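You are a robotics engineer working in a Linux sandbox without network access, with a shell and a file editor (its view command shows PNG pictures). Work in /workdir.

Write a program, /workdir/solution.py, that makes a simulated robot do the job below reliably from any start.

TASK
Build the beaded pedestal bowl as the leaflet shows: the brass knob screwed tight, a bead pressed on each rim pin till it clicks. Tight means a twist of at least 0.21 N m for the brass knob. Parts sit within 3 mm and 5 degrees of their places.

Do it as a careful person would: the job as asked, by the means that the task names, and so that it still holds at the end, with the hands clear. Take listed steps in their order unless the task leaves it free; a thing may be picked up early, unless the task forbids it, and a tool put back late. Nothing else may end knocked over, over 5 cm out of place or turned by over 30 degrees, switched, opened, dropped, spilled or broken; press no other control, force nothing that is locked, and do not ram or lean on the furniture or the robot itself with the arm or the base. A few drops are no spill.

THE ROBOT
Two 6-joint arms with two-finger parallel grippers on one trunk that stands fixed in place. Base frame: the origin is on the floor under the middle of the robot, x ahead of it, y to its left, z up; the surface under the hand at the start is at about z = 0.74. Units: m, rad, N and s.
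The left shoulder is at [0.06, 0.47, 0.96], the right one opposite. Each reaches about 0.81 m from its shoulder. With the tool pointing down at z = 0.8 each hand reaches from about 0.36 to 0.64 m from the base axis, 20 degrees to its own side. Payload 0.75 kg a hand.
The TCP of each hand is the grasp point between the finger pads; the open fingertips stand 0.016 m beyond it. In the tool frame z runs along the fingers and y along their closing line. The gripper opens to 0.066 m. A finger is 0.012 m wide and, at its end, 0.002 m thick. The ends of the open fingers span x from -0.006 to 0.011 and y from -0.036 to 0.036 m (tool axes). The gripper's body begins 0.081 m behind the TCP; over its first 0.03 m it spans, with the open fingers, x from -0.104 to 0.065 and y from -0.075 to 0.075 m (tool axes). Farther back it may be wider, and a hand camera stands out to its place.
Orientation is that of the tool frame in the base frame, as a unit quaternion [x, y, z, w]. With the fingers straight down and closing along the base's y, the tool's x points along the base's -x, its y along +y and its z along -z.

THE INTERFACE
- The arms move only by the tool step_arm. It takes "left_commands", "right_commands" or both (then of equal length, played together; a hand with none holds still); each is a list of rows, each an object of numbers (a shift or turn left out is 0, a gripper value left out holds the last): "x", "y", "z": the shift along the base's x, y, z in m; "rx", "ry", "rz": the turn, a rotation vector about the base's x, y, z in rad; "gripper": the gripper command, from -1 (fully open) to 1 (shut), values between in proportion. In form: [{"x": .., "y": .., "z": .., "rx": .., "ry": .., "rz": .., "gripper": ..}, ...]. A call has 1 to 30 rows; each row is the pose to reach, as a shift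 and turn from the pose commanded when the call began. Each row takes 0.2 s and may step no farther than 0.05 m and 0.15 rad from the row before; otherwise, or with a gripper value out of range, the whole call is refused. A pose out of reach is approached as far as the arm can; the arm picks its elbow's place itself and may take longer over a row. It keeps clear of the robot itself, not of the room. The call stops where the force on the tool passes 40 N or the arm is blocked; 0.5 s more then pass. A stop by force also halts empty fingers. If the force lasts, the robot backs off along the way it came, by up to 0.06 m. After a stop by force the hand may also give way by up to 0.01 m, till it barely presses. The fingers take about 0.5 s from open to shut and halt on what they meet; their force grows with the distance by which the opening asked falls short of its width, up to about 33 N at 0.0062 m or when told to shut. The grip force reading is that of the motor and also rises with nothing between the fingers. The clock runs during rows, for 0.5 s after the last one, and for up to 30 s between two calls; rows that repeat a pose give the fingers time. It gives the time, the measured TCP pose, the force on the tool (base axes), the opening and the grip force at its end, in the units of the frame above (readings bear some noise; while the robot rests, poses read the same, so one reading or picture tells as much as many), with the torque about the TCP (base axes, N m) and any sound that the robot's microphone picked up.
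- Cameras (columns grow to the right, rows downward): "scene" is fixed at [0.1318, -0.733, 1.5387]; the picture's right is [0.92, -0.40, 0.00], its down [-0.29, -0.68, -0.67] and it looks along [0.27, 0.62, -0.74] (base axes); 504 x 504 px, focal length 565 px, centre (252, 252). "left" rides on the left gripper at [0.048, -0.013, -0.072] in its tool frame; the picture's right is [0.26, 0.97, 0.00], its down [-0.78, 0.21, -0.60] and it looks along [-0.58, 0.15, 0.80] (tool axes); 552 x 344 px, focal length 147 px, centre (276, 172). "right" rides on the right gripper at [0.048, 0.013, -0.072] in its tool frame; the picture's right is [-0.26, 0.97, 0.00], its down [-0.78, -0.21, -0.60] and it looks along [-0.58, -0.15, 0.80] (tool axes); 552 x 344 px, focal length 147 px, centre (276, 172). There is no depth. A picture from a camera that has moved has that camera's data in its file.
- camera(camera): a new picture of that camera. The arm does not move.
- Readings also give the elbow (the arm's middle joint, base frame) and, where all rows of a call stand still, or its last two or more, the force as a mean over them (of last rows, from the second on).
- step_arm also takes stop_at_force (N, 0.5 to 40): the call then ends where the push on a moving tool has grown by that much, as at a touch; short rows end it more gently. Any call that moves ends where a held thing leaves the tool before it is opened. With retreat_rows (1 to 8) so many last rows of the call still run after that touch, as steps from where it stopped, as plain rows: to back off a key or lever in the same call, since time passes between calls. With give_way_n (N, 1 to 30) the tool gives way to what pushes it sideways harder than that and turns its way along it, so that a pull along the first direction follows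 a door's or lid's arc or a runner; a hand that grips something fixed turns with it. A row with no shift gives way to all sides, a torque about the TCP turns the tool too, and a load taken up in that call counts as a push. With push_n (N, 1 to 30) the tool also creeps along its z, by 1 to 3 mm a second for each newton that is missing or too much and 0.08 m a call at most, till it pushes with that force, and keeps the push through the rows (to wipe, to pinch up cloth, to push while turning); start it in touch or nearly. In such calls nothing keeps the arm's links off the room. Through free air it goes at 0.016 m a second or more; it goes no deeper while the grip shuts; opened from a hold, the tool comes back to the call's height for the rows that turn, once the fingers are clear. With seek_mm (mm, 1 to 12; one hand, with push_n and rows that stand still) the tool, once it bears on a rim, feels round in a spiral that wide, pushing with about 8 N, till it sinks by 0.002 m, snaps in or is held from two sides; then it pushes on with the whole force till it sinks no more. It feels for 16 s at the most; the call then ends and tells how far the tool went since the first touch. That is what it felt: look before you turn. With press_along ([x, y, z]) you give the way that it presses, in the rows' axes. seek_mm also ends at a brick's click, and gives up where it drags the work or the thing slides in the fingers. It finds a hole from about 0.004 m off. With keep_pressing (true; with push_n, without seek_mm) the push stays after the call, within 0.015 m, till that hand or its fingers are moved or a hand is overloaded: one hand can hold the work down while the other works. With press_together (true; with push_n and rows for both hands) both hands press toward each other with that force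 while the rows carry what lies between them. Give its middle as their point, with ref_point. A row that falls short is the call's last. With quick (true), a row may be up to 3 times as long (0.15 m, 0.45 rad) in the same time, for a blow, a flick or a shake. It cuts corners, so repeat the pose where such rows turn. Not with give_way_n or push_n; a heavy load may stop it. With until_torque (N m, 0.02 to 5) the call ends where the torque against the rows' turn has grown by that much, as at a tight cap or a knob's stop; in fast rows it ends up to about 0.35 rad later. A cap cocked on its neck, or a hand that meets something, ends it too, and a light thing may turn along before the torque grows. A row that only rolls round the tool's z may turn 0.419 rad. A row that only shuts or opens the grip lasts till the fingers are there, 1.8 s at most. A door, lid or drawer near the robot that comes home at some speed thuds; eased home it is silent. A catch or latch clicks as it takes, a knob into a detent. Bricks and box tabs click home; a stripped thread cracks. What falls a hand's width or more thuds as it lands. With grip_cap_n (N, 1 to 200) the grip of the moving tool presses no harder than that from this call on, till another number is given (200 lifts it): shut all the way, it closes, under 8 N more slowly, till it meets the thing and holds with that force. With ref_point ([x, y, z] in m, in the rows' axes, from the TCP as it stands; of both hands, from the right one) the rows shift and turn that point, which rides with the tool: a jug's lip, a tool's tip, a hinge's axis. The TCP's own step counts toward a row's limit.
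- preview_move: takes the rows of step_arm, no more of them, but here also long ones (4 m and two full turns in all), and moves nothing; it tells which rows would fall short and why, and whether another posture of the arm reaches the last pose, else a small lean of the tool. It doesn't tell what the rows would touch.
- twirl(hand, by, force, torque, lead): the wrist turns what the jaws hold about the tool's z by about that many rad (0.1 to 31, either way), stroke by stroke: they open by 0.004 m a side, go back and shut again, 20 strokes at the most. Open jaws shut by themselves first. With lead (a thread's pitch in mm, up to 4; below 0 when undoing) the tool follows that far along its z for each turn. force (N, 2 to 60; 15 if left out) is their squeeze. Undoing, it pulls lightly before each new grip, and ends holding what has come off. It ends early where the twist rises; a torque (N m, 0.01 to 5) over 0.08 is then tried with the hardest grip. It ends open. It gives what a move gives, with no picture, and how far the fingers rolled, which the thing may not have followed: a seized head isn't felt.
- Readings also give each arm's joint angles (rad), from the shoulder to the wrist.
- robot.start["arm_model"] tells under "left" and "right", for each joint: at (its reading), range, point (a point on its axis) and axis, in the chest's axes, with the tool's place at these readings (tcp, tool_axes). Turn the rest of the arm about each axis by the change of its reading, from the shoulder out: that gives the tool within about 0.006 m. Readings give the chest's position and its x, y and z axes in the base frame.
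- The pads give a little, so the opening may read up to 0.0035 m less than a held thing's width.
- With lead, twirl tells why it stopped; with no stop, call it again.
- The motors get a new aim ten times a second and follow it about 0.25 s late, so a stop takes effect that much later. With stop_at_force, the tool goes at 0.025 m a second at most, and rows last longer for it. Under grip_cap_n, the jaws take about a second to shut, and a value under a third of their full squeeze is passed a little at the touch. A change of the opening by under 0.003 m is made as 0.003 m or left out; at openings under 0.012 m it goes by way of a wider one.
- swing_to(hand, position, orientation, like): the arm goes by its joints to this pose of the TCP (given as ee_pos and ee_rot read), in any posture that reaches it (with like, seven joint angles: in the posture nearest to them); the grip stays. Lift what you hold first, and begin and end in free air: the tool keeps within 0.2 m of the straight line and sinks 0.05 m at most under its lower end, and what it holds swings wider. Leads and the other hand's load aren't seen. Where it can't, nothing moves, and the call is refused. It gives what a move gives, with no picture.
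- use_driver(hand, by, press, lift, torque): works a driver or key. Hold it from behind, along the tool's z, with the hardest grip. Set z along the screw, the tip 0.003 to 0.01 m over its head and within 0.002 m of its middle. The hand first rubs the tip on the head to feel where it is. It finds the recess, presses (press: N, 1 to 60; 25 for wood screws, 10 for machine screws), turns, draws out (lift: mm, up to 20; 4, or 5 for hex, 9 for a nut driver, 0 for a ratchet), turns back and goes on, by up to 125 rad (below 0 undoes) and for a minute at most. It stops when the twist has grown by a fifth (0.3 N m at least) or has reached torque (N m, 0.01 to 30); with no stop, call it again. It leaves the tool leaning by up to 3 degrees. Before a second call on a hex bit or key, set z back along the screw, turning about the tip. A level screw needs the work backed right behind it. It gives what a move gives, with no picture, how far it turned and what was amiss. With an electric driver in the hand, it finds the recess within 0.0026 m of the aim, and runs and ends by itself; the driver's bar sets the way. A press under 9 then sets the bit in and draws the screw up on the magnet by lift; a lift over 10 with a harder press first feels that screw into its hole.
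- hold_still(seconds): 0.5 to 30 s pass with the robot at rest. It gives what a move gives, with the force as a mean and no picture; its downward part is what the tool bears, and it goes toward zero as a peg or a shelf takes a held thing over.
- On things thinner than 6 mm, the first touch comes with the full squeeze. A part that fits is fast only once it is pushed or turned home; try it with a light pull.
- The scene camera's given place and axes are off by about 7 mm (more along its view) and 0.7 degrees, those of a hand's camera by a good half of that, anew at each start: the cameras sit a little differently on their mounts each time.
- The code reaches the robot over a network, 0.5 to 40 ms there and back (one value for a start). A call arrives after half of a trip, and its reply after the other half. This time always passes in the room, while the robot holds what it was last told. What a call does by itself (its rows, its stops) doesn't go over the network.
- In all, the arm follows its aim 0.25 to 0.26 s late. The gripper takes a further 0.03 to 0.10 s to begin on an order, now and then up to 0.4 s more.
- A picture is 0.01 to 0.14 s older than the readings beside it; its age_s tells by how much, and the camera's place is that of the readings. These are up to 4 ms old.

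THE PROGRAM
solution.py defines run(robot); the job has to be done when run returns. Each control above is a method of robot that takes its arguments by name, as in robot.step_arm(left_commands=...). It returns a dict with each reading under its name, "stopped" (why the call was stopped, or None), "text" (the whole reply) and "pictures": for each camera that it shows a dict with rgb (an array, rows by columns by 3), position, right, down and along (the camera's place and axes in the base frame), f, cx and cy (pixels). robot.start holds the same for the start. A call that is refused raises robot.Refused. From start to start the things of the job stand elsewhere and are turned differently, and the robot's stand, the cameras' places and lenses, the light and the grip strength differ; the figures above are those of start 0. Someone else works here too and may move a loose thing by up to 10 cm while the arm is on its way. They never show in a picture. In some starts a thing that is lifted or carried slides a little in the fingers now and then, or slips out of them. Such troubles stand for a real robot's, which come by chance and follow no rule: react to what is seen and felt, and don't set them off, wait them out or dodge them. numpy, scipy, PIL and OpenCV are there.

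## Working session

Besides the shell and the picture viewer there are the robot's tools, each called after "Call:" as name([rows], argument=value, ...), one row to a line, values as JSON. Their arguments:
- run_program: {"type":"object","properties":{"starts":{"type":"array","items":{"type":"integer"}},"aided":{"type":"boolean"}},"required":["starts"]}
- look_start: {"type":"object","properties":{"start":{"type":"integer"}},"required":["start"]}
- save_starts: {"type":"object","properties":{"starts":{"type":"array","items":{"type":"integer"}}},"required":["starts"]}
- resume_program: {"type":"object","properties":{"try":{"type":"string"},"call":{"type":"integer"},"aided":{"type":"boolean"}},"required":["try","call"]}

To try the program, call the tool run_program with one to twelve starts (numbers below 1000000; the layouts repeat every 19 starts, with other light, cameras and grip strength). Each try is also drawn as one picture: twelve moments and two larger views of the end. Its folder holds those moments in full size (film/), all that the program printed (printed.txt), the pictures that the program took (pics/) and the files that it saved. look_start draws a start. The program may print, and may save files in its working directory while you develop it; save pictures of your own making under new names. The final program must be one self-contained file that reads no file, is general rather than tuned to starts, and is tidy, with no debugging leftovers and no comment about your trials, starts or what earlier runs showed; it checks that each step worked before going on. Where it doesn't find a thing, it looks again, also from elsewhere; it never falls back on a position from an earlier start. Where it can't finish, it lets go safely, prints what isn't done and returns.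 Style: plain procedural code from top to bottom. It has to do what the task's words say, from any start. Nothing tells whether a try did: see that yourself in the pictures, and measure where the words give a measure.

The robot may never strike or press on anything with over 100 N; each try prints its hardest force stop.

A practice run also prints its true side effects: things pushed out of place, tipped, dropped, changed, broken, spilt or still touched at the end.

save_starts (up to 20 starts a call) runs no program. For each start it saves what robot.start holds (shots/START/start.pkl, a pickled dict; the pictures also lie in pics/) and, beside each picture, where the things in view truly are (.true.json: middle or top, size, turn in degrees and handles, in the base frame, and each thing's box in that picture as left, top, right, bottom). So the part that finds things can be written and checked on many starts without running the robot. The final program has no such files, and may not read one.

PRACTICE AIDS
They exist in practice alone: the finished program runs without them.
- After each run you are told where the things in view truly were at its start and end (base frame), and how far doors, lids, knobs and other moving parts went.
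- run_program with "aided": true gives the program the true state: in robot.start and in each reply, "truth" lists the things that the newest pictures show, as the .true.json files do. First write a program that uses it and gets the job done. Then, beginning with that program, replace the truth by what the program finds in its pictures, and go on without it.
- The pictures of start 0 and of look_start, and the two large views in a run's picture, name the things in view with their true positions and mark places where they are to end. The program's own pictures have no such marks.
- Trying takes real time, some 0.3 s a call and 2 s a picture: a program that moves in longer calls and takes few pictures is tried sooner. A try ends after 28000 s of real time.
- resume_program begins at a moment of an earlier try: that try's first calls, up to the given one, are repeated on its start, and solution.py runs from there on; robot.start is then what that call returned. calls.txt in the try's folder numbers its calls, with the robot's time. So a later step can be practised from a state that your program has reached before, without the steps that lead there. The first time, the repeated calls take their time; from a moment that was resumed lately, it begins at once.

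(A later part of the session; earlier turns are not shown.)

```bash
cd /workdir; cat dev/p2_vision.py dev/p3_plan.py
```

```text
# ---------------------------------------------------------------- seeing the parts

def revolve(profile, n=96):
    a = np.arange(n) * 2 * np.pi / n
    return np.concatenate([np.c_[r * np.cos(a), r * np.sin(a), np.full(n, z)] for r, z in profile])


def ball_profile(r, half_axis, half_height):
    z = half_axis * np.sin(np.linspace(-1, 1, 21) * np.arcsin(half_height / half_axis))
    return np.c_[r * np.sqrt(1 - (z / half_axis) ** 2), z + half_height]


def shape(name, profile, blobs, solids, rings=(), **more):
    """A turned part; its frame is in the middle of its underside.

    profile: (radius, height) of its hull; blobs: ellipsoids (radius, half height, height) like its outline;
    solids: cylinders (radius, from, to) that contain it; rings: further edges (radius, height, darker inside).
    """
    profile = np.array(profile, float)
    bulk = revolve([(r, z) for r, low, high in solids for z in (low, high)], 24)
    return SimpleNamespace(name=name, skin=revolve(profile), blobs=blobs, solids=solids, bulk=bulk, rings=rings,
                           radius=profile[:, 0].max(), height=profile[:, 1].max(), **more)


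PLINTH = shape('plinth', [(0.06, 0.001), (0.06, 0.0175)], [(0.06, 0.001, 0.0175), (0.06, 0.001, 0.001)],
               [(0.06, 0.0, 0.018), (0.004, 0.018, 0.111)], seat=0.0)
FOOT = shape('foot', [(0.049, 0.0), (0.049, 0.002), (0.022, 0.052)], [(0.049, 0.001, 0.001), (0.022, 0.001, 0.052)],
             [(0.049, 0.0, 0.008), (0.042, 0.0, 0.017), (0.033, 0.0, 0.028), (0.026, 0.0, 0.052)], [(0.0037, 0.052, False)],
             hold=0.045, pad=(0.002, 0.0, 0.011), width=0.045, pitches=(0, 15, -15, 30, -30), hole=0.049, seat=0.018)
COLLAR = shape('collar', ball_profile(0.02, 0.0135, 0.013), [(0.02, 0.0135, 0.013)], [(0.02, 0.0, 0.026)], [(0.0037, 0.0255, True)],
               hold=0.013, pad=(0.002, 0.0, 0.008), width=0.0378, pitches=(0, 15, -15, 30, -30), hole=0.0, seat=0.07)
DISH = shape('dish', [(0.0851, 0.0518), (0.0848, 0.0564)], [(0.085, 0.002, 0.054), (0.0735, 0.001, 0.056)],
             [(0.052, 0.0, 0.015), (0.068, 0.015, 0.035), (0.078, 0.035, 0.05), (0.086, 0.05, 0.072)],
             [(0.0735, 0.0558, False), (0.0035, 0.0042, False)], width=0.0066, hole=0.0, seat=0.0955)
KNOB = shape('knob', [(0.014, 0.0), (0.014, 0.015), (0.012, 0.0175), (0.007, 0.0195), (0.001, 0.02)], [(0.0145, 0.0145, 0.009)],
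             [(0.014, 0.0, 0.02)], hold=0.011, pad=(0.002, 0.0, 0.01), width=0.0268, pitches=(0,), hole=0.0, seat=0.1)
BEAD = shape('bead', ball_profile(0.011, 0.011, 0.01), [(0.011, 0.011, 0.01)], [(0.011, 0.0, 0.02)], [(0.0027, 0.019, True)],
             hold=0.01, pad=(0.003, 0.0, 0.0105), width=0.0205, pitches=(-18, 18, -30, 30))
ROD_TOP, RACK_TOP = 0.111, 0.01
PIN_RING, PIN_FOOT, PIN_TOP, PIN_RADIUS, BEAD_SEAT = 0.079, 0.056, 0.071, 0.0022, 0.057
PIN_ANGLES = np.arange(12) * np.pi / 6
FINGER = np.array([(x, y, z) for z, x0, x1, y1 in ((0.017, -0.003, 0.009, 0.003), (-0.03, -0.012, 0.021, 0.026),
                                                    (-0.05, -0.016, 0.028, 0.042), (-0.066, -0.03, 0.03, 0.042),
                                                    (-0.08, -0.06, 0.025, 0.042))
                   for x in (x0, x1) for y in (0.0, y1)])


def project(view, points):
    q = (points - view.c) @ view.R
    return view.f * q[..., :2] / np.maximum(q[..., 2:], 1e-4) + [view.cx, view.cy]


def sample(image, uv):
    uv = np.clip(uv - 0.5, -50, 5000).astype(np.float32)
    return cv2.remap(image, uv[..., 0], uv[..., 1], cv2.INTER_LINEAR)


def blot(mask, view, points, margin):
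    hull = cv2.convexHull(np.clip(project(view, points), -3000, 3000).astype(np.float32)).round().astype(np.int32)
    cv2.fillConvexPoly(mask, hull, 0)
    cv2.polylines(mask, [hull], True, 0, 2 * margin + 1)


def prepare(view):
    """Add the picture as numbers, and where it is clear of the fingers."""
    view.image = view.rgb.astype(np.float32)
    view.clear = np.zeros(view.rgb.shape[:2], np.float32)
    view.clear[2:-2, 2:-2] = 1
    for side in (-1, 1):
        blot(view.clear, view, view.tool[0] + ((FINGER + [0, view.width / 2, 0]) * [1, side, 1]) @ view.tool[1].T, 1)
    return view


def outline(view, part, p, R):
    """Points on the part's silhouette and rings, their outward normals in the picture, and their kind."""
    skin = p + part.skin @ R.T
    uv = project(view, skin)
    a = np.arange(0, 2 * np.pi, np.pi / (108 if part is DISH else 36))
    normal = np.c_[np.cos(a), np.sin(a)]
    index = (uv @ normal.T).argmax(0)
    keep = np.unique(index, return_index=True)[1]
    points, normals, kinds = [skin[index[keep]]], [normal[keep]], [np.zeros(len(keep), int)]
    for r, z, dark in part.rings:
        ring = p + revolve([(r, z)], 60 if r > 0.01 else 16) @ R.T
        uv = project(view, ring)
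        along = np.roll(uv, 1, 0) - np.roll(uv, -1, 0)
        n = np.c_[along[:, 1], -along[:, 0]] / np.maximum(np.hypot(*along.T), 1e-6)[:, None]
        points.append(ring)
        normals.append(n * np.sign(((uv - uv.mean(0)) * n).sum()))
        kinds.append(np.full(len(ring), 2 if dark else 1))
    return np.concatenate(points), np.concatenate(normals), np.concatenate(kinds)


def peak(score):
    """Place (in samples, between them) and height of each row's maximum."""
    k = np.clip(score.argmax(1), 1, score.shape[1] - 2)
    a, b, c = (score[np.arange(len(k)), k + i] for i in (-1, 0, 1))
    return k + np.clip(0.5 * (a - c) / np.minimum(a - 2 * b + c, -1e-6), -1, 1), np.where((b >= a) & (b >= c), b, 0)


def edge_offsets(view, uv, normal, kind, reach):
    """How far along its normal the picture's edge lies from each point, and how plain it is (0 to 1)."""
    t = np.arange(-reach - 1, reach + 1.01, 0.5)
    line = uv[:, None] + t[None, :, None] * normal[:, None]
    side = np.c_[-normal[:, 1], normal[:, 0]][:, None] * 0.6
    colour = (sample(view.image, line - side) + sample(view.image, line + side)) / 2
    rise = colour[:, 4:] - colour[:, :-4]
    bright = rise.mean(2)
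    strength = abs(bright) + 1.5 * np.linalg.norm(rise - bright[..., None], axis=2)
    strength = np.where(kind[:, None] == 2, np.maximum(bright, 0), strength)
    place, height = peak(strength * (1 - 0.3 * (t[2:-2] / reach) ** 2))
    offset = t[2] + 0.5 * place
    seen = sample(view.clear, uv[:, None] + (offset[:, None] + [-1.5, 1.5])[..., None] * normal[:, None]).min(1) > 0.99
    return offset, np.clip((height - 5) / 20, 0, 1), seen


def pin_points(p, R, z):
    return p + np.c_[PIN_RING * np.cos(PIN_ANGLES), PIN_RING * np.sin(PIN_ANGLES), np.full(12, z)] @ R.T


def pin_offsets(view, p, R, reach):
    """The same for the sides of the pins, as yellow stripes on the dark dish."""
    base, top = pin_points(p, R, PIN_FOOT), pin_points(p, R, PIN_TOP)
    out = []
    for k in range(12):
        a, b = project(view, np.array([base[k], top[k]]))
        if (base[k] - view.c) @ view.R[:, 2] < 0.02:
            continue
        middle = (base[k] + top[k]) / 2
        n = np.array([b[1] - a[1], a[0] - b[0]]) / max(length(b - a), 1e-6)
        across = np.cross(R[:, 2], middle - view.c)
        half = abs((project(view, middle + PIN_RADIUS * across / max(length(across), 1e-9)) - project(view, middle)) @ n)
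        t = np.arange(-reach, reach + 0.01, 0.5)
        for share in (0.15, 0.5, 0.85):
            point = base[k] + share * (top[k] - base[k])
            line = project(view, point) + (t[None] + (half * np.array([-0.6, 0, 0.6, -1, 1]) + [0, 0, 0, -2, 2])[:, None])[..., None] * n
            colour = sample(view.image, line)
            yellow = (colour[..., 0] + colour[..., 1] - 2 * colour[..., 2]) / (colour.sum(2) + 60)
            place, height = peak((yellow[:3].mean(0) - yellow[3:].max(0))[None])
            seen = sample(view.clear, line).min() > 0.99
            out.append((point, n, t[0] + 0.5 * place[0], np.clip((height[0] - 0.04) / 0.12, 0, 1), seen, 3))
    return [[np.array(column) for column in zip(*out)]] if out else []


def without(view, parts):
    """The view with these (part, p, R) blotted out."""
    view = SimpleNamespace(**{**vars(view), 'clear': view.clear.copy()})
    for part, p, R in parts:
        blot(view.clear, view, p + part.bulk @ R.T, 2)
    return view


def features(view, part, p, R, reach, beads=()):
    """A part's edge points with normal, offset, plainness, whether in sight, and kind (3: pins and the beads on them)."""
    seats = pin_points(p, R, BEAD_SEAT)[list(beads)]
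    bare = without(view, [(BEAD, seat, R) for seat in seats]) if beads else view
    points, normal, kind = outline(view, part, p, R)
    found = [[points, normal, *edge_offsets(bare, project(view, points), normal, kind, reach), kind]]
    if part is DISH:
        found += pin_offsets(bare, p, R, reach)
    for seat in seats:
        columns = [column[::3] for column in features(view, BEAD, seat, R, reach)]
        found.append(columns[:5] + [np.full(len(columns[0]), 3)])
    return [np.concatenate(column) for column in zip(*found)]


def fit_part(views, part, p0, R0, spread, axes=np.eye(3), reaches=(6, 4, 3, 2, 2), beads=()):
    """Fit a part's pose to pictures. spread: how far off its place (3, along the axes) and turn (3) may be."""
    p, R, swell = p0.copy(), R0.copy(), 0.0
    prior = np.diag(1 / np.r_[spread, 0.4] ** 2)
    prior[:3, :3] = axes @ prior[:3, :3] @ axes.T
    for reach in reaches:
        rows, misses, weights, kinds = [], [], [], []
        for view in views:
            found = features(view, part, p, R, reach, beads)
            seen = found[4] & ((found[0] - view.c) @ view.R[:, 2] > 0.02)
            points, normal, offset, quality, _, kind = (column[seen] for column in found)
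            q = (points - view.c) @ view.R
            pull = np.c_[normal, -(normal * q[:, :2]).sum(1) / q[:, 2]] * (view.f / q[:, 2:]) @ view.R.T
            rows.append(np.c_[pull, np.cross(points - p, pull), kind == 0])
            misses.append(offset - swell * (kind == 0))
            weights.append(quality)
            kinds.append(kind)
        J, miss, quality, kind = (np.concatenate(column) for column in (rows, misses, weights, kinds))
        step = np.zeros(7)
        for soft in (reach, reach / 2, max(reach / 4, 0.7), max(reach / 4, 0.7)):
            w = quality / (1 + ((miss - J @ step) / soft) ** 2) ** 2 / 0.7 ** 2
            H = (J * w[:, None]).T @ J + prior
            step = np.linalg.solve(H, J.T @ (w * miss) - prior @ np.r_[gap(p, R, p0, R0), swell])
        p, R, swell = p + step[:3], turn(step[3:6]) @ R, swell + step[6]
    agree = (abs(miss - J @ step) < 0.9) & (quality > 0.25)
    share = [agree[kind == k].mean() if (kind == k).sum() >= 6 else np.nan for k in range(4)]
    return SimpleNamespace(p=p, R=R, swell=swell, outline=share[0], ring=np.fmax(share[1], share[2]), pins=share[3],
                           count=int(agree.sum()), doubt=np.sqrt(np.diag(np.linalg.inv(H))))


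def edge_field(view):
    """The picture's edges as vectors of twice their direction, of length up to 1; the grid's lines are left out."""
    if not hasattr(view, 'edges'):
        plain = np.log(cv2.morphologyEx(view.rgb, cv2.MORPH_OPEN, np.ones((3, 3), np.uint8)).astype(np.float32) + 25)
        bright = plain.mean(2, keepdims=True)
        soft = cv2.GaussianBlur(np.concatenate([bright, 2.5 * (plain - bright)], 2), (0, 0), 1.4)
        gx, gy = cv2.Sobel(soft, -1, 1, 0) / 8, cv2.Sobel(soft, -1, 0, 1) / 8
        scale = view.clear / ((gx * gx + gy * gy).sum(2) + 0.02 ** 2)
        view.edges = np.dstack([(gx * gx - gy * gy).sum(2) * scale, 2 * (gx * gy).sum(2) * scale, view.clear])
    return view.edges


def blob_votes(view, centres, radius, half):
    """For ellipsoids at these places: how well edges follow their outlines, and what share of them is in sight."""
    size = np.float32([radius, radius, half])
    eye = (view.c - centres).astype(np.float32) / size
    far = np.linalg.norm(eye, axis=1, keepdims=True).clip(1.01)
    side = np.cross(UP.astype(np.float32), eye + np.float32(1e-5))
    side /= np.linalg.norm(side, axis=1, keepdims=True)
    rim = np.sqrt(1 - 1 / far ** 2)
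    frame = np.stack([side * rim, np.cross(eye / far, side) * rim, eye / far ** 2 - eye], 1) * size @ view.R.astype(np.float32)
    a = np.arange(24) * np.pi / 12
    x, y, z = (frame[..., i] @ np.float32([np.cos(a), np.sin(a), np.ones(24)]) for i in range(3))
    u, v = (np.float32(view.f) * w / np.maximum(z, 1e-3) for w in (x, y))
    du, dv = np.roll(u, 1, 1) - np.roll(u, -1, 1), np.roll(v, 1, 1) - np.roll(v, -1, 1)
    edge = sample(edge_field(view), np.stack([u + np.float32(view.cx), v + np.float32(view.cy)], -1))
    span = du * du + dv * dv + 1e-6
    seen = edge[..., 2] * (z > 0.03) * np.clip(np.sqrt(span) / 4, 0, 1)
    return ((edge[..., 0] * (dv * dv - du * du) - 2 * edge[..., 1] * du * dv) / span * seen).mean(1), seen.mean(1)


def likely_places(views, part, middle, half, z, most):
    """The places in a rectangle where the part's outline shows best in the pictures."""
    step = 0.003
    x, y = (np.arange(m - h, m + h + step, step) for m, h in zip(middle, half))
    places = np.stack(np.meshgrid(x, y, [z], indexing='ij'), -1).reshape(-1, 3)
    votes, seen = np.zeros(len(places)), np.zeros(len(places))
    for view in views:
        for radius, half_height, height in part.blobs:
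            for first in range(0, len(places), 20000):
                rows = slice(first, first + 20000)
                more = blob_votes(view, places[rows] + height * UP, radius, half_height)
                votes[rows], seen[rows] = votes[rows] + more[0], seen[rows] + more[1]
    score, out = votes / (seen + 0.7 * len(part.blobs)), []
    for _ in range(most):
        best = score.argmax()
        out.append((places[best], score[best]))
        score[np.linalg.norm(places - places[best], axis=1) < max(part.radius, 0.012)] = -1
    return out


# ---------------------------------------------------------------- planning

def lattice(x, y, z, step=0.015):
    return np.stack(np.meshgrid(*(np.linspace(a, b, int((b - a) / step) + 2) for a, b in (x, y, z))), -1).reshape(-1, 3)


HAND = np.concatenate([lattice((-0.022, 0.022), (-0.075, 0.075), (-0.107, -0.081)), lattice((0.03, 0.065), (-0.005, 0.035), (-0.1, -0.068)),
                       lattice((-0.13, -0.04), (-0.038, 0.038), (-0.152, -0.103)), lattice((-0.04, 0.04), (-0.04, 0.04), (-0.24, -0.107), 0.025)])
JAW = np.concatenate([lattice((x - half, x + half), (0.0, thick), (z, z))[::2] for z, x, half, thick in (
    (0.016, 0.003, 0.0055, 0.003), (0.008, 0.003, 0.007, 0.005), (0.0, 0.002, 0.009, 0.009), (-0.01, 0.001, 0.012, 0.013), (-0.02, 0.0, 0.015, 0.018),
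    (-0.035, 0.0, 0.021, 0.025), (-0.052, 0.0, 0.027, 0.031), (-0.066, 0.0, 0.025, 0.031))])


def thing(part, p, R=np.eye(3)):
    S.things.append(SimpleNamespace(part=part, p=p, R=R, placed=False))
    return S.things[-1]


def clearance(poses, width, but=()):
    """The least distance of the hand from the things on the table, over some poses."""
    hand = np.concatenate([HAND] + [(JAW + [0, width / 2, 0]) * [1, side, 1] for side in (-1, 1)])
    x, y, r, low, high = np.array([(*t.p[:2], r, t.p[2] + low, t.p[2] + high) for t in S.things if not any(t is b for b in but)
                                   for r, low, high in t.part.solids]).T
    least = 1.0
    for p, R in poses:
        px, py, pz = (p + hand @ R.T).T[..., None]
        least = min(least, np.maximum(np.hypot(px - x, py - y) - r, np.maximum(pz - high, low - pz)).min())
    return least


def strain(p, R):
    """How awkward a pose is for the arm: 0 at ease, 1 and more out of reach."""
    toward = heading(p - WRIST * R[:, 2])
    q = joints_for(true_tool, p, R, np.array([toward, 0.3, 1.5, 0.0, 1.2, wrap(toward - lean_and_yaw(R)[1])]))
    if length(gap(p, R, *true_tool(q)[:2])) > 0.001:
        return 2.0
    return max(0.0, (q[1] - 0.9) / 0.27, (1.0 - q[2]) / 0.65, (q[2] - 2.3) / 0.5, (abs(q[3]) - 0.5) / 0.8,
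               (0.7 - q[4]) / 0.45, (q[4] - 1.8) / 0.3, (abs(wrap(q[5])) - 2.6) / 0.35)


def backed(p, R, z):
    """The pose drawn back along the fingers to a height."""
    return p + R[:, 2] * max(z - p[2], 0.0) / R[2, 2], R


def safe_height():
    """Where the TCP passes over everything, with what it holds."""
    top = max(t.p[2] + high for t in S.things if t is not S.carried for _, _, high in t.part.solids)
    return top + 0.02 + (max(S.p[2] - held()[0][2], 0.016) if S.carried else 0.016)


def travel(p, R, opening=None):
    """Draw back, cross above everything and come in along the fingers. The jaws change only once the hand is clear."""
    z = safe_height()
    if S.p[2] < z - 0.005:
        move(backed(S.p, S.R, z))
    if not S.exact:
        swing(S.p + 0.01 * UP, S.R)
    move(backed(p, R, z), (p, R), gripper=None if opening is None else jaws(opening))


def held():
    """The pose of what the hand holds."""
    return S.p + S.R @ S.held[0], S.R @ S.held[1]


def tool_for(p, R, height=0.0):
    """The tool's pose, near the attitude R, that sets the held part upright with that height of its axis at p."""
    R = turn(least_turn(R @ S.held[1][:, 2], UP)) @ R
    return p - height * UP - R @ S.held[0], R


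def opening_for(part):
    return 0.03 if part is DISH else min(part.width + 0.016, OPENING)


def grip_pose(item, R):
    """The TCP's place for a grip with this attitude."""
    if item.part is DISH:
        inward = at_height(R[:, 2], 0.0) / length(R[:2, 2])
        return item.p - 0.0785 * inward + 0.055 * UP + 0.012 * R[:, 2]
    return item.p + item.part.hold * item.R[:, 2] - R @ item.part.pad


def grip_choices(item):
    """Attitudes for a grip, each with its cost. The dish is taken by its wall, between two pins."""
    part, toward = item.part, heading(item.p)
    if part is DISH:
        sides = PIN_ANGLES + np.pi / 12 + np.arctan2(item.R[1, 0], item.R[0, 0])
        return [(attitude(side - hand * np.pi / 2, 0.0, hand * np.radians(33)), abs(wrap(side - toward)) + 0.2 * (hand < 0))
                for side in sides for hand in (1, -1) if abs(wrap(side - toward)) < 1.7]
    liked = {'bead': -2.4, 'knob': 2.4}.get(part.name, 0.0)
    return [(attitude(toward + off, np.radians(pitch)), 0.2 * abs(off - liked) + 0.6 * rank)
            for rank, pitch in enumerate(part.pitches) for off in np.radians(np.arange(-165, 166, 15))]


def plan_grip(item):
    """The best attitude that is within reach and clear of the other things, or None."""
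    part, best, least = item.part, None, np.inf
    for R, cost in sorted(grip_choices(item), key=lambda choice: choice[1]):
        if cost > least:
            break
        p = grip_pose(item, R)
        effort = strain(p, R)
        if part in (FOOT, COLLAR, DISH):
            effort = max(effort, strain(p - item.p + at_height(S.plinth.p, ROD_TOP + 0.01), R))
        room = clearance([backed(p, R, p[2] + up) for up in np.arange(0, 0.17, 0.02)], opening_for(part), [item])
        cost += effort + 60 * max(0.015 - room, 0.0)
        if effort < 1 and room > 0.002 and cost < least:
            best, least = R, cost
    return best
```

```bash
cd /workdir; cat dev/p4_find.py dev/p5_job.py
```

```text
# ---------------------------------------------------------------- finding

LEVELS = np.array([0.0, RACK_TOP, -0.006])   # mat, rack, table


def convincing(fit, least=0.6):
    return fit.outline > least and not np.fmax(fit.ring, fit.pins) < 0.5 and fit.count >= 10 and abs(fit.swell) < 0.7


def best_fit(fits):
    return max(fits, key=lambda fit: fit.count)


def yaw_of(R):
    return float(np.arctan2(R[1, 0], R[0, 0]))


def find_all(views, part, middle, half, heights, most):
    """Fits of the part wherever it shows in a rectangle, the plainest first."""
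    fits = []
    for z in heights:
        for p, score in likely_places(views, part, middle, half, z, most + 3):
            if score > 0.25:
                turns = np.arange(-2, 2) * np.pi / 24 if part is DISH else [0.0]
                spread = [0.004, 0.004, 0.002, 1e-4, 1e-4, 0.05 if part is DISH else 1e-4]
                fits.append(best_fit(fit_part(views, part, p, turn(a * UP), spread) for a in turns))
    found = []
    for fit in sorted(fits, key=lambda fit: -fit.outline):
        if convincing(fit) and all(length(fit.p - other.p) > 1.5 * part.radius for other in found):
            fit.p = at_height(fit.p, LEVELS[abs(LEVELS - fit.p[2]).argmin()])
            found.append(fit)
    return found[:most]


def take_stock(views):
    for part in (PLINTH, FOOT, COLLAR, DISH, KNOB, BEAD):
        for fit in find_all(views, part, (0.0, 0.0), MAT_HALF + 0.05, [RACK_TOP if part is BEAD else 0.0], 12 if part is BEAD else 1):
            thing(part, fit.p, fit.R)
    S.plinth, S.dish = loose(PLINTH)[0], loose(DISH)[0]
    S.plinth.placed = True


def loose(part):
    return [t for t in S.things if t.part is part and not t.placed]


def confirm(item, view):
    """Is the thing still where it was? If so, its place is brought up to date."""
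    fit = fit_part([view], item.part, item.p, item.R, [0.003, 0.003, 0.0002, 1e-4, 1e-4, 0.02 if item.part is DISH else 1e-4])
    if convincing(fit, 0.55):
        item.p, item.R = at_height(fit.p, item.p[2]), fit.R
    return convincing(fit, 0.55)


def find_again(item):
    views = []
    for yaw in (-0.9, 0.0, 0.9):
        R = attitude(heading(item.p) + yaw, 0.1)
        travel(at_height(item.p, safe_height()) + 0.06 * R[:, 0], R, OPENING)
        views.append(look(learn=True))
    others = [t for t in S.things if t is not item]
    for fit in find_all(views, item.part, item.p[:2], (0.13, 0.13), LEVELS[:2 if item.part is BEAD else 1], len(loose(item.part))):
        if all(length(fit.p - t.p) > 0.015 for t in others):
            item.p, item.R = fit.p, fit.R
            return
    raise Trouble('the %s was not found' % item.part.name)


def see_held(view):
    """Measure how the part sits in the hand."""
    part, (p, R) = S.carried.part, held()
    if part is DISH:
        starts = [turn(S.R @ [x, y, 0.0]) for x in (0.0, -0.07, 0.07) for y in (0.0, -0.05, 0.05)]
        fit = best_fit(fit_part([view], part, S.p + T @ (p - S.p), T @ R, [0.003] * 3 + [0.05] * 3) for T in starts)
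    else:
        fit = fit_part([view], part, p, R, [0.0015, 0.0005, 0.0012] + [0.01 if part is KNOB else 0.04] * 2 + [1e-4], S.R)
    found = fit.outline > 0.5 and fit.count >= 15 and abs(fit.swell) < 0.7
    if found:
        S.held = S.R.T @ (fit.p - S.p), S.R.T @ fit.R
    return found


def marker():
    """The part by which the bowl's place is measured."""
    return S.dish if S.dish.placed else S.plinth


def shift_stack(p, R):
    marker().p, marker().R = p, R
    for t in S.things:
        if t.placed:
            t.p = at_height(p, t.p[2])
    for k, bead in S.beads.items():
        bead.p = pin_points(S.dish.p, S.dish.R, BEAD_SEAT)[k]


def past_load(view):
    """The view without what the hand holds and what stands on the marker."""
    p, R = view.tool
    load = [(S.carried.part, p + R @ S.held[0], R @ S.held[1])] if S.carried else []
    return without(view, load + [(t.part, t.p, t.R) for t in S.things if t.placed and t.part is not BEAD and t.p[2] > marker().p[2]])


def see_stack(view):
    """Measure where the bowl stands. False where the view does not show it there."""
    part, p, R, view = marker().part, marker().p, marker().R, past_load(view)
    if part is DISH:
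        fits = (fit_part([view], part, p, turn(np.radians(a) * UP) @ R, [0.003, 0.003, 0.0005, 0.003, 0.003, 0.03], beads=S.beads)
                for a in (0, 3, -3, 6, -6, 9, -9, 12, -12))
        fit = next((fit for fit in fits if fit.pins > 0.6 and not fit.outline < 0.5 and fit.count >= 30), None)
    else:
        fit = fit_part([view], part, p, R, [0.003, 0.003, 0.0001, 1e-4, 1e-4, 1e-4])
        fit = fit if fit.outline > 0.6 and fit.count >= 20 else None
    if fit and (part is DISH or length(fit.p - p) > 0.001):
        shift_stack(at_height(fit.p, part.seat), turn(yaw_of(fit.R) * UP))
    return fit is not None


def vantages(R):
    """Places over the table from which the camera sees the bowl past the fingers and their load, the best first."""
    rim, out = marker().p + marker().part.skin @ marker().R.T, []
    for x, y in np.mgrid[-0.16:0.17:0.04, -0.16:0.17:0.04].reshape(2, -1).T:
        p = at_height(marker().p + [x, y, 0.0], safe_height())
        view = past_load(prepare(view_from(p, R, S.lens.rgb)))
        seen = sample(view.clear, project(view, rim)[None]).mean()
        effort = strain(p, R) if seen > 0.2 else 1.0
        if effort < 0.9:
            out.append((effort - 2 * seen + 4 * np.hypot(x, y) + length(p - S.p), p))
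    return [p for _, p in sorted(out, key=lambda choice: choice[0])]


def check_stack(R):
    """Make sure of the bowl's place before a part is brought to it."""
    for p in vantages(R)[:3]:
        travel(p, R)
        view = look(learn=S.carried.part is BEAD)
        see_held(view)
        if see_stack(view):
            return
    raise Trouble('the bowl is not where it was')


# ---------------------------------------------------------------- handling

STROKE, THREAD = 2.4, 0.001                    # the wrist's roll to either side, the thread's pitch
SNUG, TWISTS = 0.16, (0.32, 0.29, 0.26, 0.24)  # torque that ends a stroke; torques asked of the knob, grip after grip
FINGER_END, BEAD_PROUD = np.array([0.003, 0.0, 0.016]), 0.007   # a loose bead's top stands so far over its pin


def fetch(item):
    """Pick a thing up; it is looked at again until the moment that the jaws shut."""
    part = item.part
    for _ in range(6):
        R = plan_grip(item)
        if R is None:
            raise Trouble('there is no way to grip the ' + part.name)
        travel(grip_pose(item, R) - 0.04 * R[:, 2], R, opening_for(part))
        if confirm(item, look(learn=True)):
            move((grip_pose(item, R), R), step=0.012)
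            if confirm(item, look()):
                settle(grip_pose(item, R), within=0.0007)
                set_jaws(0.0)
                if abs(S.width - part.width) < 0.003:
                    S.carried, S.held = item, (S.R.T @ (item.p - S.p), S.R.T @ item.R)
                    if part is not DISH:
                        S.held[0][1] = -part.hold * S.held[1][1, 2]
                    move((S.p + 0.025 * UP, R), step=0.012)
                    see_held(look())
                    return
                set_jaws(opening_for(part))
        find_again(item)
    raise Trouble('the %s could not be picked up' % part.name)


def let_go():
    item, S.carried = S.carried, None
    item.p, item.R = held()
    set_jaws(opening_for(item.part))


def thread_on(tip, height, depth):
    """From just above, lower the held part's hole (at that height of its axis) over a tip. True where it went on."""
    hole = S.held[0] + height * S.held[1][:, 2]
    settle(tip, hole, 0.0004, slack=1.0)
    for _ in range(2):
        sink(fine_step(hole, tip - depth * UP)[1])
        if (S.p + S.R @ hole)[2] < tip[2] - 0.55 * depth:
            return True
    return False


def lower_onto(tip, R, height, depth):
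    """Bring the held part's hole down over the rod or a pin; tip() gives its end. After a miss, try round about."""
    for attempt in range(9):
        aside = 0.0012 * (attempt > 1) * np.array([np.cos(2.4 * attempt), np.sin(2.4 * attempt), 0.0])
        if attempt % 3 == 0:
            check_stack(R)
            travel(*tool_for(tip() + 0.018 * UP, R))
        see_held(look())
        move(tool_for(tip() + 0.005 * UP, R, height), step=0.005)
        view = look()
        see_held(view)
        if S.dish.placed:
            see_stack(view)
        if thread_on(tip() + aside, height, depth):
            return
        move(tool_for(tip() + 0.018 * UP, R, height), free=False)
    raise Trouble('the %s would not go on' % S.carried.part.name)


def rod_tip():
    return at_height(S.plinth.p, ROD_TOP)


def stack(item):
    """Slide a part down the rod, turned as the plinth is."""
    fetch(item)
    R = turn(-wrap(12 * yaw_of(held()[1])) / 12 * UP) @ S.R
    lower_onto(rod_tip, R, item.part.hole, 0.007)
    p, R = tool_for(at_height(S.plinth.p, item.part.seat), R)
    if S.p[2] > p[2] + 0.008:
        move((p + 0.006 * UP, R), step=0.005, free=False)
    move((p - 0.002 * UP, R), step=0.002, free=False)
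    let_go()
    item.p, item.R, item.placed = at_height(S.plinth.p, item.part.seat), turn(yaw_of(item.R) * UP), True


def bearing_down(turns):
    """Aims that turn the gripped knob about the rod and bear down on it, so that the plinth stays put."""
    yaw, q, lead, aims = lean_and_yaw(S.R)[1], S.q, lead_for(-7 * UP), []
    for by in turns:
        R = attitude(yaw - by)
        q = joints_for(true_tool, at_height(S.plinth.p - R @ KNOB.pad, S.p[2]), R, q)
        aims.append(q + S.sag + lead)
    return aims


def stroke():
    """Turn the knob as far as the wrist goes. True where it came snug on the way."""
    by = STROKE - S.q[5]
    aims = bearing_down(np.linspace(0.0, by, int(by / 0.12) + 2))
    play(aims[:1])
    play(aims[1:], until_torque=SNUG)
    return 'torque' in (S.reply['stopped'] or '')


def withstands(torque):
    """Turn on in small steps. True once the knob has borne the torque twice, at rest."""
    play(bearing_down([0.0]))
    borne = 0
    for _ in range(14):
        play([S.aim + [0.0, 0.0, 0.0, 0.0, 0.0, 0.04]])
        borne += S.reply['right_wrist_torque'][2] > torque
        if borne == 2:
            return True
    return False


def grip_knob_anew(item):
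    R = attitude(heading(S.plinth.p) + STROKE)
    set_jaws(opening_for(KNOB))
    play([joints_for(true_tool, S.p + 0.006 * UP, S.R, S.q) + S.sag])
    play([np.r_[S.aim[:5], -STROKE]])
    settle(grip_pose(item, R) + 0.001 * UP, slack=0.001)
    set_jaws(0.0)
    if abs(S.width - KNOB.width) > 0.003:
        raise Trouble('the knob is not between the fingers')


def screw_down(item):
    """Run the knob down its thread in strokes, then tighten it till it withstands the twist."""
    fetch(item)
    lower_onto(rod_tip, attitude(heading(S.plinth.p) + STROKE), 0.0, 0.007)
    S.carried, item.R, item.placed = None, np.eye(3), True
    sunk, twists = 0.0, list(TWISTS)
    for _ in range(14):
        start, snug = S.q[5], stroke()
        sunk += THREAD * (S.q[5] - start) / (2 * np.pi)
        item.p = at_height(S.plinth.p, max(KNOB.seat + 0.005 - sunk, KNOB.seat))
        grip_knob_anew(item)
        if snug and withstands(twists.pop(0) if len(twists) > 1 else twists[0]):
            set_jaws(opening_for(KNOB))
            return
    set_jaws(opening_for(KNOB))
    raise Trouble('the knob did not come tight')


def pin_tip(k):
    return pin_points(S.dish.p, S.dish.R, PIN_TOP)[k]


def plan_pin(k):
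    """The best attitude for setting the held bead on a pin."""
    tip, best, least = pin_tip(k), None, np.inf
    upright = tool_for(tip, S.R)[1]
    for a in np.arange(24) * np.pi / 12:
        R = turn(a * UP) @ upright
        p = tip - (PIN_TOP - PIN_FOOT) * UP - R @ S.held[0]
        room = clearance([(p, R), (p + 0.015 * UP, R)], opening_for(BEAD), [S.carried, S.dish])
        cost = max(strain(p, R), strain(p + 0.045 * UP, R)) + 100 * max(0.008 - room, 0.0) + 0.1 * abs(wrap(a))
        if cost < least:
            best, least = R, cost
    return best


def set_bead(item, k):
    fetch(item)
    lower_onto(lambda: pin_tip(k), plan_pin(k), 0.0, 0.011)
    let_go()
    item.placed, S.beads[k] = True, item
    shift_stack(S.dish.p, S.dish.R)


def plan_press(top):
    """The attitude for pressing on a bead: the fingers' ends level, the camera on the side of the dish."""
    choices = [(attitude(heading(top) - hand * np.pi / 2, 0.0, hand * lean), lean) for hand in (1, -1) for lean in (0.0, 0.12, 0.25, 0.35)]
    return min(choices, key=lambda c: strain(top + 0.035 * UP - c[0] @ FINGER_END, c[0]) + 1.5 * c[1] + c[0][:, 0] @ (top - S.dish.p))[0]


def press_bead(k):
    """Press on the bead with the shut fingers, harder and harder till it clicks. A lean inward keeps the bowl from tipping."""
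    for _ in range(2):
        R = plan_press(pin_tip(k) + BEAD_PROUD * UP)
        travel(pin_tip(k) + (BEAD_PROUD + 0.012) * UP - R @ FINGER_END, R, 0.0)
        see_stack(look(learn=True))
        top, inward = pin_tip(k) + BEAD_PROUD * UP, at_height(S.dish.p - pin_tip(k), 0.0) / PIN_RING
        settle(top, FINGER_END, 0.0008, slack=1.0)
        sink(fine_step(FINGER_END, top - 0.002 * UP)[1])
        for force in range(5, 34, 4):
            if 'heard' in S.reply or S.reply['stopped']:
                break
            q = joints_for(true_tool, at_height(top, (S.p + S.R @ FINGER_END)[2]) - S.R @ FINGER_END, S.R, S.q)
            play([q + S.sag + lead_for(force * (0.1 * inward - UP))] * 2)
        clicked = 'snap' in str(S.reply.get('heard'))
        move((S.p + 0.02 * UP, S.R), free=False)
        if clicked:
            return
    raise Trouble('a bead did not click')


def run(robot):
    begin(robot)
    park_left_arm()
    find_mat()
    take_stock(survey())
    checkpoint('stock')
    for part in (FOOT, COLLAR, DISH):
        stack(loose(part)[0])
    checkpoint('dish')
    screw_down(loose(KNOB)[0])
    checkpoint('knob')
    for k in (0, 3, 6, 9, 1, 2, 4, 5, 7, 8, 10, 11)[:NBEADS]:
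        set_bead(max(loose(BEAD), key=lambda t: length(t.p - S.plinth.p)), k)
        press_bead(k)
        checkpoint('bead%d' % k)
    travel(np.array([-0.05, -0.2, 0.25]), attitude(0.0), OPENING)
```

```bash
cd /workdir; cat dev/wrap.py dev/sum.py dev/tl.py dev/rp.py dev/lv.py dev/build.sh
```

```text
# ---- development wrapper (not part of the final program) ----
import pickle as _pickle, time as _time, traceback as _tb
_inner_run = run
_out = open('trace.txt', 'w', buffering=1); _print = print
def print(*a, **k):
    _print(*a, file=_out)
    if str(a[0]).startswith(('Traceback', 'wall', 'Not done', 'Done')): _print(str(a[0])[-300:])
class _Spy:
    def __init__(self, robot):
        self._r = robot; self.Refused = robot.Refused; self.start = robot.start
        self.log = [dict(call='start', args={}, reply=self._plain(robot.start))]
    def _plain(self, r):
        d = {k: v for k, v in r.items() if k != 'pictures'}
        d['pictures'] = {c: dict(p) for c, p in r.get('pictures', {}).items()}
        return d
    def __getattr__(self, name):
        f = getattr(self._r, name)
        def call(**kw):
            try:
                r = f(**kw)
            except self._r.Refused as e:
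                self.log.append(dict(call=name, args=kw, refused=str(e))); raise
            self.log.append(dict(call=name, args=kw, reply=self._plain(r)))
            return r
        return call
NBEADS = 2
def run(robot):
    global SPY
    t0 = _time.time()
    SPY = _Spy(robot)
    try:
        _inner_run(SPY)
    except Exception:
        print(_tb.format_exc())
    finally:
        _pickle.dump(SPY.log, open('log.pkl', 'wb')); print('wall %.0f cpu %.0f' % (_time.time() - t0, _time.process_time()))

def checkpoint(name):
    _pickle.dump({k: v for k, v in vars(S).items() if k != 'robot'}, open('state_%s.pkl' % name, 'wb'))
    print('CHECKPOINT', name, 'call', len(SPY.log) - 1 + getattr(S, 'calls0', 0))
def restore(robot, run, name, calls0):
    vars(S).update(_pickle.load(open('/workdir/runs/%s/state_%s.pkl' % (run, name), 'rb')))
    S.robot = robot; S.calls0 = calls0; S.exact = getattr(S, 'exact', True)
    for t in getattr(S, 'things', []): t.part = globals()[t.part.name.upper()]
    np.set_printoptions(suppress=True, linewidth=200, precision=2)
def say(tag, p=None, R=None):
    r = S.reply
    print(tag, 'p', np.round(S.p * 1000, 1), '' if p is None else 'miss ' + str(np.round(gap(S.p, S.R, p, R) * 1000, 1)), 'w %.1f' % (S.width * 1000), 'F', r['right_force'], 'bend', np.round(S.bend * 1000, 1), r['stopped'] or '', r.get('sound', ''), '#%d' % (len(SPY.log) - 1))
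def tell(tag, f):
    print(tag, 'p', np.round(f.p * 1000, 1), 'rot', np.round(np.degrees(turn_of(f.R)), 1), 'swell %.2f out %.2f ring %.2f pins %.2f n %d' % (f.swell, f.outline, f.ring, f.pins, f.count), 'doubt', np.round(f.doubt[:6] * 1000, 1))

np.set_printoptions(suppress=True, linewidth=200, precision=2)
def _n(): return '#%d' % (len(SPY.log) - 1)
def _trace(name, show):
    if name not in globals(): return
    f = globals()[name]
    def g(*a, **k):
        r = f(*a, **k)
        print(name, show(r, *a, **k), _n())
        return r
    globals()[name] = g
_fit = fit_part; _last = [None]
def fit_part(*a, **k):
    _last[0] = _fit(*a, **k); return _last[0]
def _lf():
    f = _last[0]; return 'p %s tilt %s sw %.2f out %.2f ring %.2f pins %.2f n %d' % (np.round(f.p * 1000, 1), np.round(np.degrees(f.R[:2, 2]), 1), f.swell, f.outline, f.ring, f.pins, f.count)
def _arm(): return 'tcp %s w %.1f F %s %s' % (np.round(S.p * 1000, 1), S.width * 1000, S.reply['right_force'], 'STOP' if S.reply['stopped'] else '')
_trace('confirm', lambda r, item, *a, **k: '%s %s %s' % (item.part.name, r, _lf()))
_trace('see_held', lambda r, *a, **k: '%s held %s %s' % (r, np.round(S.held[0] * 1000, 1), _lf()))
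_trace('plan_grip', lambda r, item, *a, **k: '%s %s' % (item.part.name, None if r is None else 'lean %s yaw %.0f' % (np.round(np.degrees(lean_and_yaw(r)[0][:2])), np.degrees(lean_and_yaw(r)[1]))))
_trace('settle', lambda r, t, point=np.zeros(3), *a, **k: 'miss %s step %s %s' % (np.round((S.p + S.R @ point - t) * 1000, 1), np.round(fine_step(point, t)[FINE] * 1000, 1), _arm()))
_trace('thread_on', lambda r, tip, h, *a: '%s hole %s %s' % (r, np.round((held()[0] + h * held()[1][:, 2] - tip) * 1000, 1), _arm()))
_trace('take_stock', lambda r, *a: ' '.join('%s%s' % (t.part.name, np.round(t.p * 1000).astype(int)) for t in S.things))
_trace('find_again', lambda r, item, *a, **k: '%s %s' % (item.part.name, np.round(item.p * 1000, 1)))
_trace('let_go', lambda r, *a, **k: _arm())
_trace('withstands', lambda r, *a: '%s %s %s' % (r, [e['reply']['right_wrist_torque'][2] for e in SPY.log[-15:] if e['call'] == 'step_arm'], _arm()))
_trace('stroke', lambda r, *a, **k: '%s q6 %.2f T %s %s' % (r, S.q[5], S.reply['right_wrist_torque'], _arm()))
_trace('see_stack', lambda r, *a, **k: '%s yaw %.1f %s' % (r, np.degrees(turn_of(_last[0].R)[2]), _lf()))
_trace('press_bead', lambda r, k: 'pin %d t %.0f' % (k, S.reply['time']))
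_trace('plan_pin', lambda r, k: 'pin %d lean %s yaw %.0f' % (k, np.round(np.degrees(lean_and_yaw(r)[0][:2])), np.degrees(lean_and_yaw(r)[1])))
_note = note
def note(reply):
    _note(reply)
    if reply.get('stopped') or 'heard' in reply: print('   !!', reply.get('stopped'), reply.get('heard'), _arm(), _n())
def truth(tag='', names=('plinth', 'dish', 'knob')):
    r = S.robot.camera(camera='scene')
    print('   ', tag, ' | '.join('%s %s y%s t%s' % (t['name'].split()[-1], np.round(np.array(t['centre']) * 1000).astype(int), t['yaw'], t['tilt']) for t in r.get('truth', []) if t['name'].split()[-1] in names))
import sys,re,glob,numpy as np
def nums(s): return np.array([float(x) for x in s.split()])
for f in sorted(glob.glob('/workdir/runs/%s_*/trace.txt'%sys.argv[1])):
    print('==',f.split('/')[-2]); part='';H=[];T=[];out=[]
    def flush():
        if H:
            h=np.array(H); d=np.abs(h-h[0]).max(0)
            if len(sys.argv)>2 or d.max()>0.8 or len(T)>1 or not ok: out.append('%s d%s %s%s'%(part,np.round(d,1),' '.join(T),'' if ok else ' SEEFAIL'))
    ok=True
    for l in open(f):
        if l.startswith('plan_grip'): flush(); part=l.split()[1]; H=[];T=[];ok=True
        if l.startswith('see_held'):
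            H.append(nums(re.search(r'held \[(.*?)\]',l).group(1))); ok&=l.split()[1]=='True'
        if l.startswith('thread_on'): T.append(l.split()[1][0]+re.sub(r'\s+',' ',re.search(r'hole (\[.*?\])',l).group(1)))
        if l.startswith(('find_again','Traceback','Not done','<run')) or l.startswith('confirm') and 'False' in l or '!!' in l and 'torque grew' not in l and 'None snap' not in l: flush(); H=[]; out.append(l.strip()[:230])
    flush()
    txt=open(f).read()
    print('\n'.join('  '+o for o in out)); print('  snaps',[float(x) for x in re.findall(r'None snap.*, ([-\d.]+)\]',txt)],'withstands',re.findall(r'withstands (\w)',txt),re.findall(r'wall \d+',txt))
import sys; from view import *
L=load(sys.argv[1]); a,b=int(sys.argv[2]),int(sys.argv[3])
np.set_printoptions(suppress=True,linewidth=220,precision=3)
for i in range(a,min(b+1,len(L))):
    e=L[i]; r=e.get('reply',{})
    rows=e['args'].get('right_commands')
    d='' if not rows else 'n=%d last=%s'%(len(rows),np.array([rows[-1].get(k,0) for k in 'x y z rx ry rz gripper'.split()]))
    print(i,e['call'],d,{k:v for k,v in e['args'].items() if k not in('right_commands','camera','position','orientation','like')},'t',r.get('time'),r.get('right_ee_pos'),r.get('right_joint angles'),'w',r.get('right_gripper_width'),'F',r.get('right_force'),r.get('stopped') or '',r.get('heard',''),e.get('refused',''))
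"""Offline replay: rebuild calibrated views from a log."""
import sys, glob; sys.path.insert(0,'/workdir/dev')
from view import load, sheet, pickle, topview
for _f in sorted(glob.glob('/workdir/dev/p[1-9]_*.py')): exec(compile(open(_f).read(),_f,'exec'))
np.set_printoptions(linewidth=200,suppress=True,precision=2)
def views_of(run, learn=lambda i,n,w: n<13 or w>0.05):
    L=load(run)
    class Fake:
        start=L[0]['reply']
        def camera(self,camera): return self.cur
    F=Fake(); begin(F); out={}
    for i,e in enumerate(L[1:],1):
        if 'reply' not in e: continue
        if e['call']!='camera':
            if 'right_ee_pos' in e['reply']: note(e['reply'])
        elif e['args']['camera']=='right':
            F.cur=e['reply']
            if not S.fixes:
                pic=F.cur['pictures']['right']; fix=grid_pose(pic,*camera_on(S.p,S.R),(0.008,0.08)); sh=np.arange(-6,7)
                if fix is None: continue
                v=cell_votes(pic,fix.c,fix.R,sh); a,b=np.unravel_index(v.argmax(),v.shape); fix.c[:2]+=PITCH*sh[[a,b]]
                S.fixes.append((S.q,fix,np.diag(1/np.array([0.001]*3+[0.003]*3)**2))); calibrate()
            out[i]=look(learn(i,len(out),S.width))
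    return out
def draw(view,items,size=400,gain=1.3,full=False):
    """items: (part,p,R)"""
    pts=[]
    for part,p,R in items:
        pts.append(outline(view,part,p,R)[0])
        if part is DISH: pts+= [pin_points(p,R,z) for z in (PIN_FOOT,PIN_TOP)]
    uv=project(view,np.concatenate(pts)) if pts else np.zeros((0,2))
    if full: s=size/552; o=np.zeros(2); sz=(size,int(344*s))
    else:
        w=np.clip(uv,0,[552,344]); lo,hi=w.min(0),w.max(0); s=size/max((hi-lo).max()*1.3,20); o=(lo+hi)/2-size/2/s; sz=(size,size)
    M=np.array([[s,0,-s*(o[0]-.5)-.5],[0,s,-s*(o[1]-.5)-.5]])
    im=(255*(view.rgb/255.)**(1/gain)).astype(np.uint8); im=cv2.warpAffine(im,M,sz,flags=cv2.INTER_CUBIC)
    m=cv2.warpAffine(view.clear,M,sz)>0.5; e=m^(cv2.erode(m.astype(np.uint8),np.ones((3,3),np.uint8))>0); im[e]=(255,0,255)
    for u in (uv-o)*s:
        if abs(u).max()<5000: cv2.circle(im,(int(u[0]),int(u[1])),1,(255,0,0),-1)
    return im
TRUE=dict(plinth=(.05,0,0),foot=(-.085,.125,0),collar=(-.1,.03,0),knob=(-.1,-.05,0),dish=(.05,.255,0))
import sys; from view import *
def pics(run,cam=None,lo=0,hi=10**9):
    L=load(run); return [(i,p) for i,e in enumerate(L) if e['call']=='camera' and lo<=i<=hi for c,p in e['reply']['pictures'].items() if cam in (None,c)]
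def lab(i,im):
    im=im.copy(); cv2.putText(im,str(i),(4,16),0,0.6,(255,0,0),2); return im
if __name__=='__main__':
    run=sys.argv[1]; want=[int(a) for a in sys.argv[2].split(',')]; P=pics(run)
    sel=[min(P,key=lambda x:abs(x[0]-w)) for w in want]
    g=float(sys.argv[4]) if len(sys.argv)>4 else 1.3
    def prep(p):
        im=p['rgb']
        if im.shape[0]==504: im=cv2.resize(im[80:394],(552,344))
        return (255*(im/255.)**(1/g)).astype(np.uint8)
    sheet([lab(i,prep(p)) for i,p in sel],int(sys.argv[3]) if len(sys.argv)>3 else 3,'a.png')
#!/bin/bash
# build.sh [extra files]: dev build with wrapper
cd /workdir; cat dev/p[1-9]_*.py "$@" dev/wrap.py > solution.py; python -m py_compile solution.py
```

```bash
cd /workdir/dev; python sum.py 030; grep -n -E "see_held|plan_grip|let_go" ../runs/030_start0/trace.txt | head -14; echo; grep -n -E "see_held|plan_grip|let_go" ../runs/030_start14/trace.txt | sed -n 14,26p
```

```text
== 030_start0
  foot d[0.4 0.5 5. ] T[-0.3 0.1 -7.9]
  snaps [14.2, 8.9] withstands ['T'] ['wall 816']
== 030_start14
  collar d[0.6 0.3 0.9] T[-0.2 -0.1 -6.5]
  dish d[2.  0.2 4.8] T[-0.8 0.7 -7.7]
  snaps [25.3, 14.6] withstands ['T'] ['wall 834']
== 030_start4

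  snaps [16.2, 11.2] withstands ['T'] ['wall 785']
== 030_start5
  collar d[0.5 0.1 0.3] F[-0.2 -0. -3.3] T[ 1. 0.2 -5. ]
  bead d[0.2 0.2 1. ] T[ -0.9 -1.1 -13.1]
  snaps [21.2, 8.5] withstands ['F', 'F', 'F', 'T'] ['wall 973']
== 030_start7
  dish d[0.1 0.1 0.8] T[-0.8 0.6 -7.5]
  confirm knob False p [-100.9  -46.8    0. ] tilt [-0. -0.] sw -0.07 out 0.37 ring nan pins nan n 22 #104
  find_again knob [-129.8 -103.7    0. ] #113
  snaps [16.3, 15.3] withstands ['T'] ['wall 798']
== 030_start8
  dish d[0.3 0.8 1.4] T[-1. 1.1 -8.1]
  bead d[0.3 0.9 1.2] T[ 0.9 -0.4 -8. ]
  snaps [11.9, 9.5] withstands ['F', 'F', 'T'] ['wall 939']
3:plan_grip foot lean [ 0. -0.] yaw 60 #25
7:see_held True held [ 2.2 -0.4 56.5] p [-84.3 122.5  18.6] tilt [0.1 1.1] sw -0.06 out 1.00 ring 0.88 pins nan n 76 #35
8:see_held True held [ 2.2  0.1 59.6] p [-69.6 117.2 131.1] tilt [-0.6  0.2] sw -0.61 out 0.98 ring 0.69 pins nan n 73 #38
10:see_held True held [ 2.  -0.  60.9] p [ 50.4  -3.  128.1] tilt [ 0.6 -0. ] sw -0.30 out 1.00 ring 0.44 pins nan n 70 #40
11:see_held True held [ 1.8 -0.1 61.5] p [50.   1.5 69.6] tilt [-0.   0.2] sw -0.08 out 1.00 ring 0.81 pins nan n 76 #42
14:let_go tcp [52.4  2.6 79.2] w 61.3 F [-2.6, -2.2, 0.2]  #51
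15:plan_grip collar lean [ 0. -0.] yaw 56 #51
19:see_held True held [ 1.2 -0.1 21.4] p [-99.3  32.   22.7] tilt [-0.8 -0.7] sw 0.08 out 1.00 ring 1.00 pins nan n 58 #62
20:see_held True held [ 1.1 -0.  21.6] p [ 51.9  -2.4 130.4] tilt [-0.9 -1. ] sw 0.18 out 1.00 ring 1.00 pins nan n 58 #65
22:see_held True held [ 1.1  0.1 21.5] p [ 49.7   0.5 129.7] tilt [ 0.2 -0.4] sw 0.17 out 1.00 ring 0.94 pins nan n 57 #67
23:see_held True held [ 1.1  0.1 21.4] p [ 48.6   0.3 116.9] tilt [ 0.  -0.2] sw 0.11 out 0.95 ring 0.88 pins nan n 55 #69
26:let_go tcp [51.2  1.8 90.6] w 53.8 F [-3.9, -3.0, -0.8]  #79
27:plan_grip dish lean [32. -8.] yaw -15 #79
31:see_held True held [-0.1 34.6 77.1] p [ 50.2 253.   12.1] tilt [-0.   2.4] sw 0.20 out 0.96 ring 0.97 pins 1.00 n 62 #89

31:see_held True held [-1.6 35.2 81.7] p [ 45.8 254.4  10.6] tilt [2.2 2.4] sw -0.13 out 0.73 ring 0.20 pins 0.56 n 32 #90
32:see_held True held [ 0.4 35.2 77.2] p [108.3 103.7 134.9] tilt [2.6 4.2] sw 0.21 out 0.41 ring 0.28 pins 0.44 n 26 #93
34:see_held True held [ 0.3 35.1 76.9] p [ 51.7   0.5 129. ] tilt [-0.6  1.7] sw 0.16 out 0.66 ring 0.41 pins 0.78 n 42 #95
35:see_held True held [ 0.2 35.  76.9] p [ 47.   -1.6 110.1] tilt [0.2 2.1] sw 0.04 out 0.72 ring 0.44 pins 0.67 n 44 #97
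38:let_go tcp [ 32.8 -67.1 139.8] w 30.4 F [1.4, 0.4, 3.1]  #106
40:plan_grip knob lean [ 0. -0.] yaw 168 #106
44:see_held True held [ 1.1 -0.4 20.4] p [-101.7  -49.7   23.2] tilt [-0.2 -0.8] sw -0.29 out 1.00 ring nan pins nan n 41 #122
45:see_held True held [ 0.8 -0.4 20.4] p [ 51.7   0.2 187.1] tilt [-0.2 -0.5] sw -0.05 out 1.00 ring nan pins nan n 41 #125
47:see_held True held [ 0.8 -0.3 20.5] p [ 50.9  -0.7 130. ] tilt [0.1 0.1] sw -0.00 out 1.00 ring nan pins nan n 41 #127
48:see_held True held [ 0.8 -0.3 20.5] p [ 49.6   1.1 114.7] tilt [-0.   0.1] sw 0.03 out 1.00 ring nan pins nan n 40 #129
71:plan_grip bead lean [11. 14.] yaw -38 #233
75:see_held True held [-0.5 -0.3 20.2] p [ -86.9 -295.8   34.1] tilt [-1.2  2. ] sw -0.16 out 1.00 ring 0.88 pins nan n 42 #248
77:see_held True held [-0.6 -0.3 20.2] p [ 54.9 -34.4 188.4] tilt [-1.2 -1. ] sw 0.27 out 1.00 ring 1.00 pins nan n 42 #251
```

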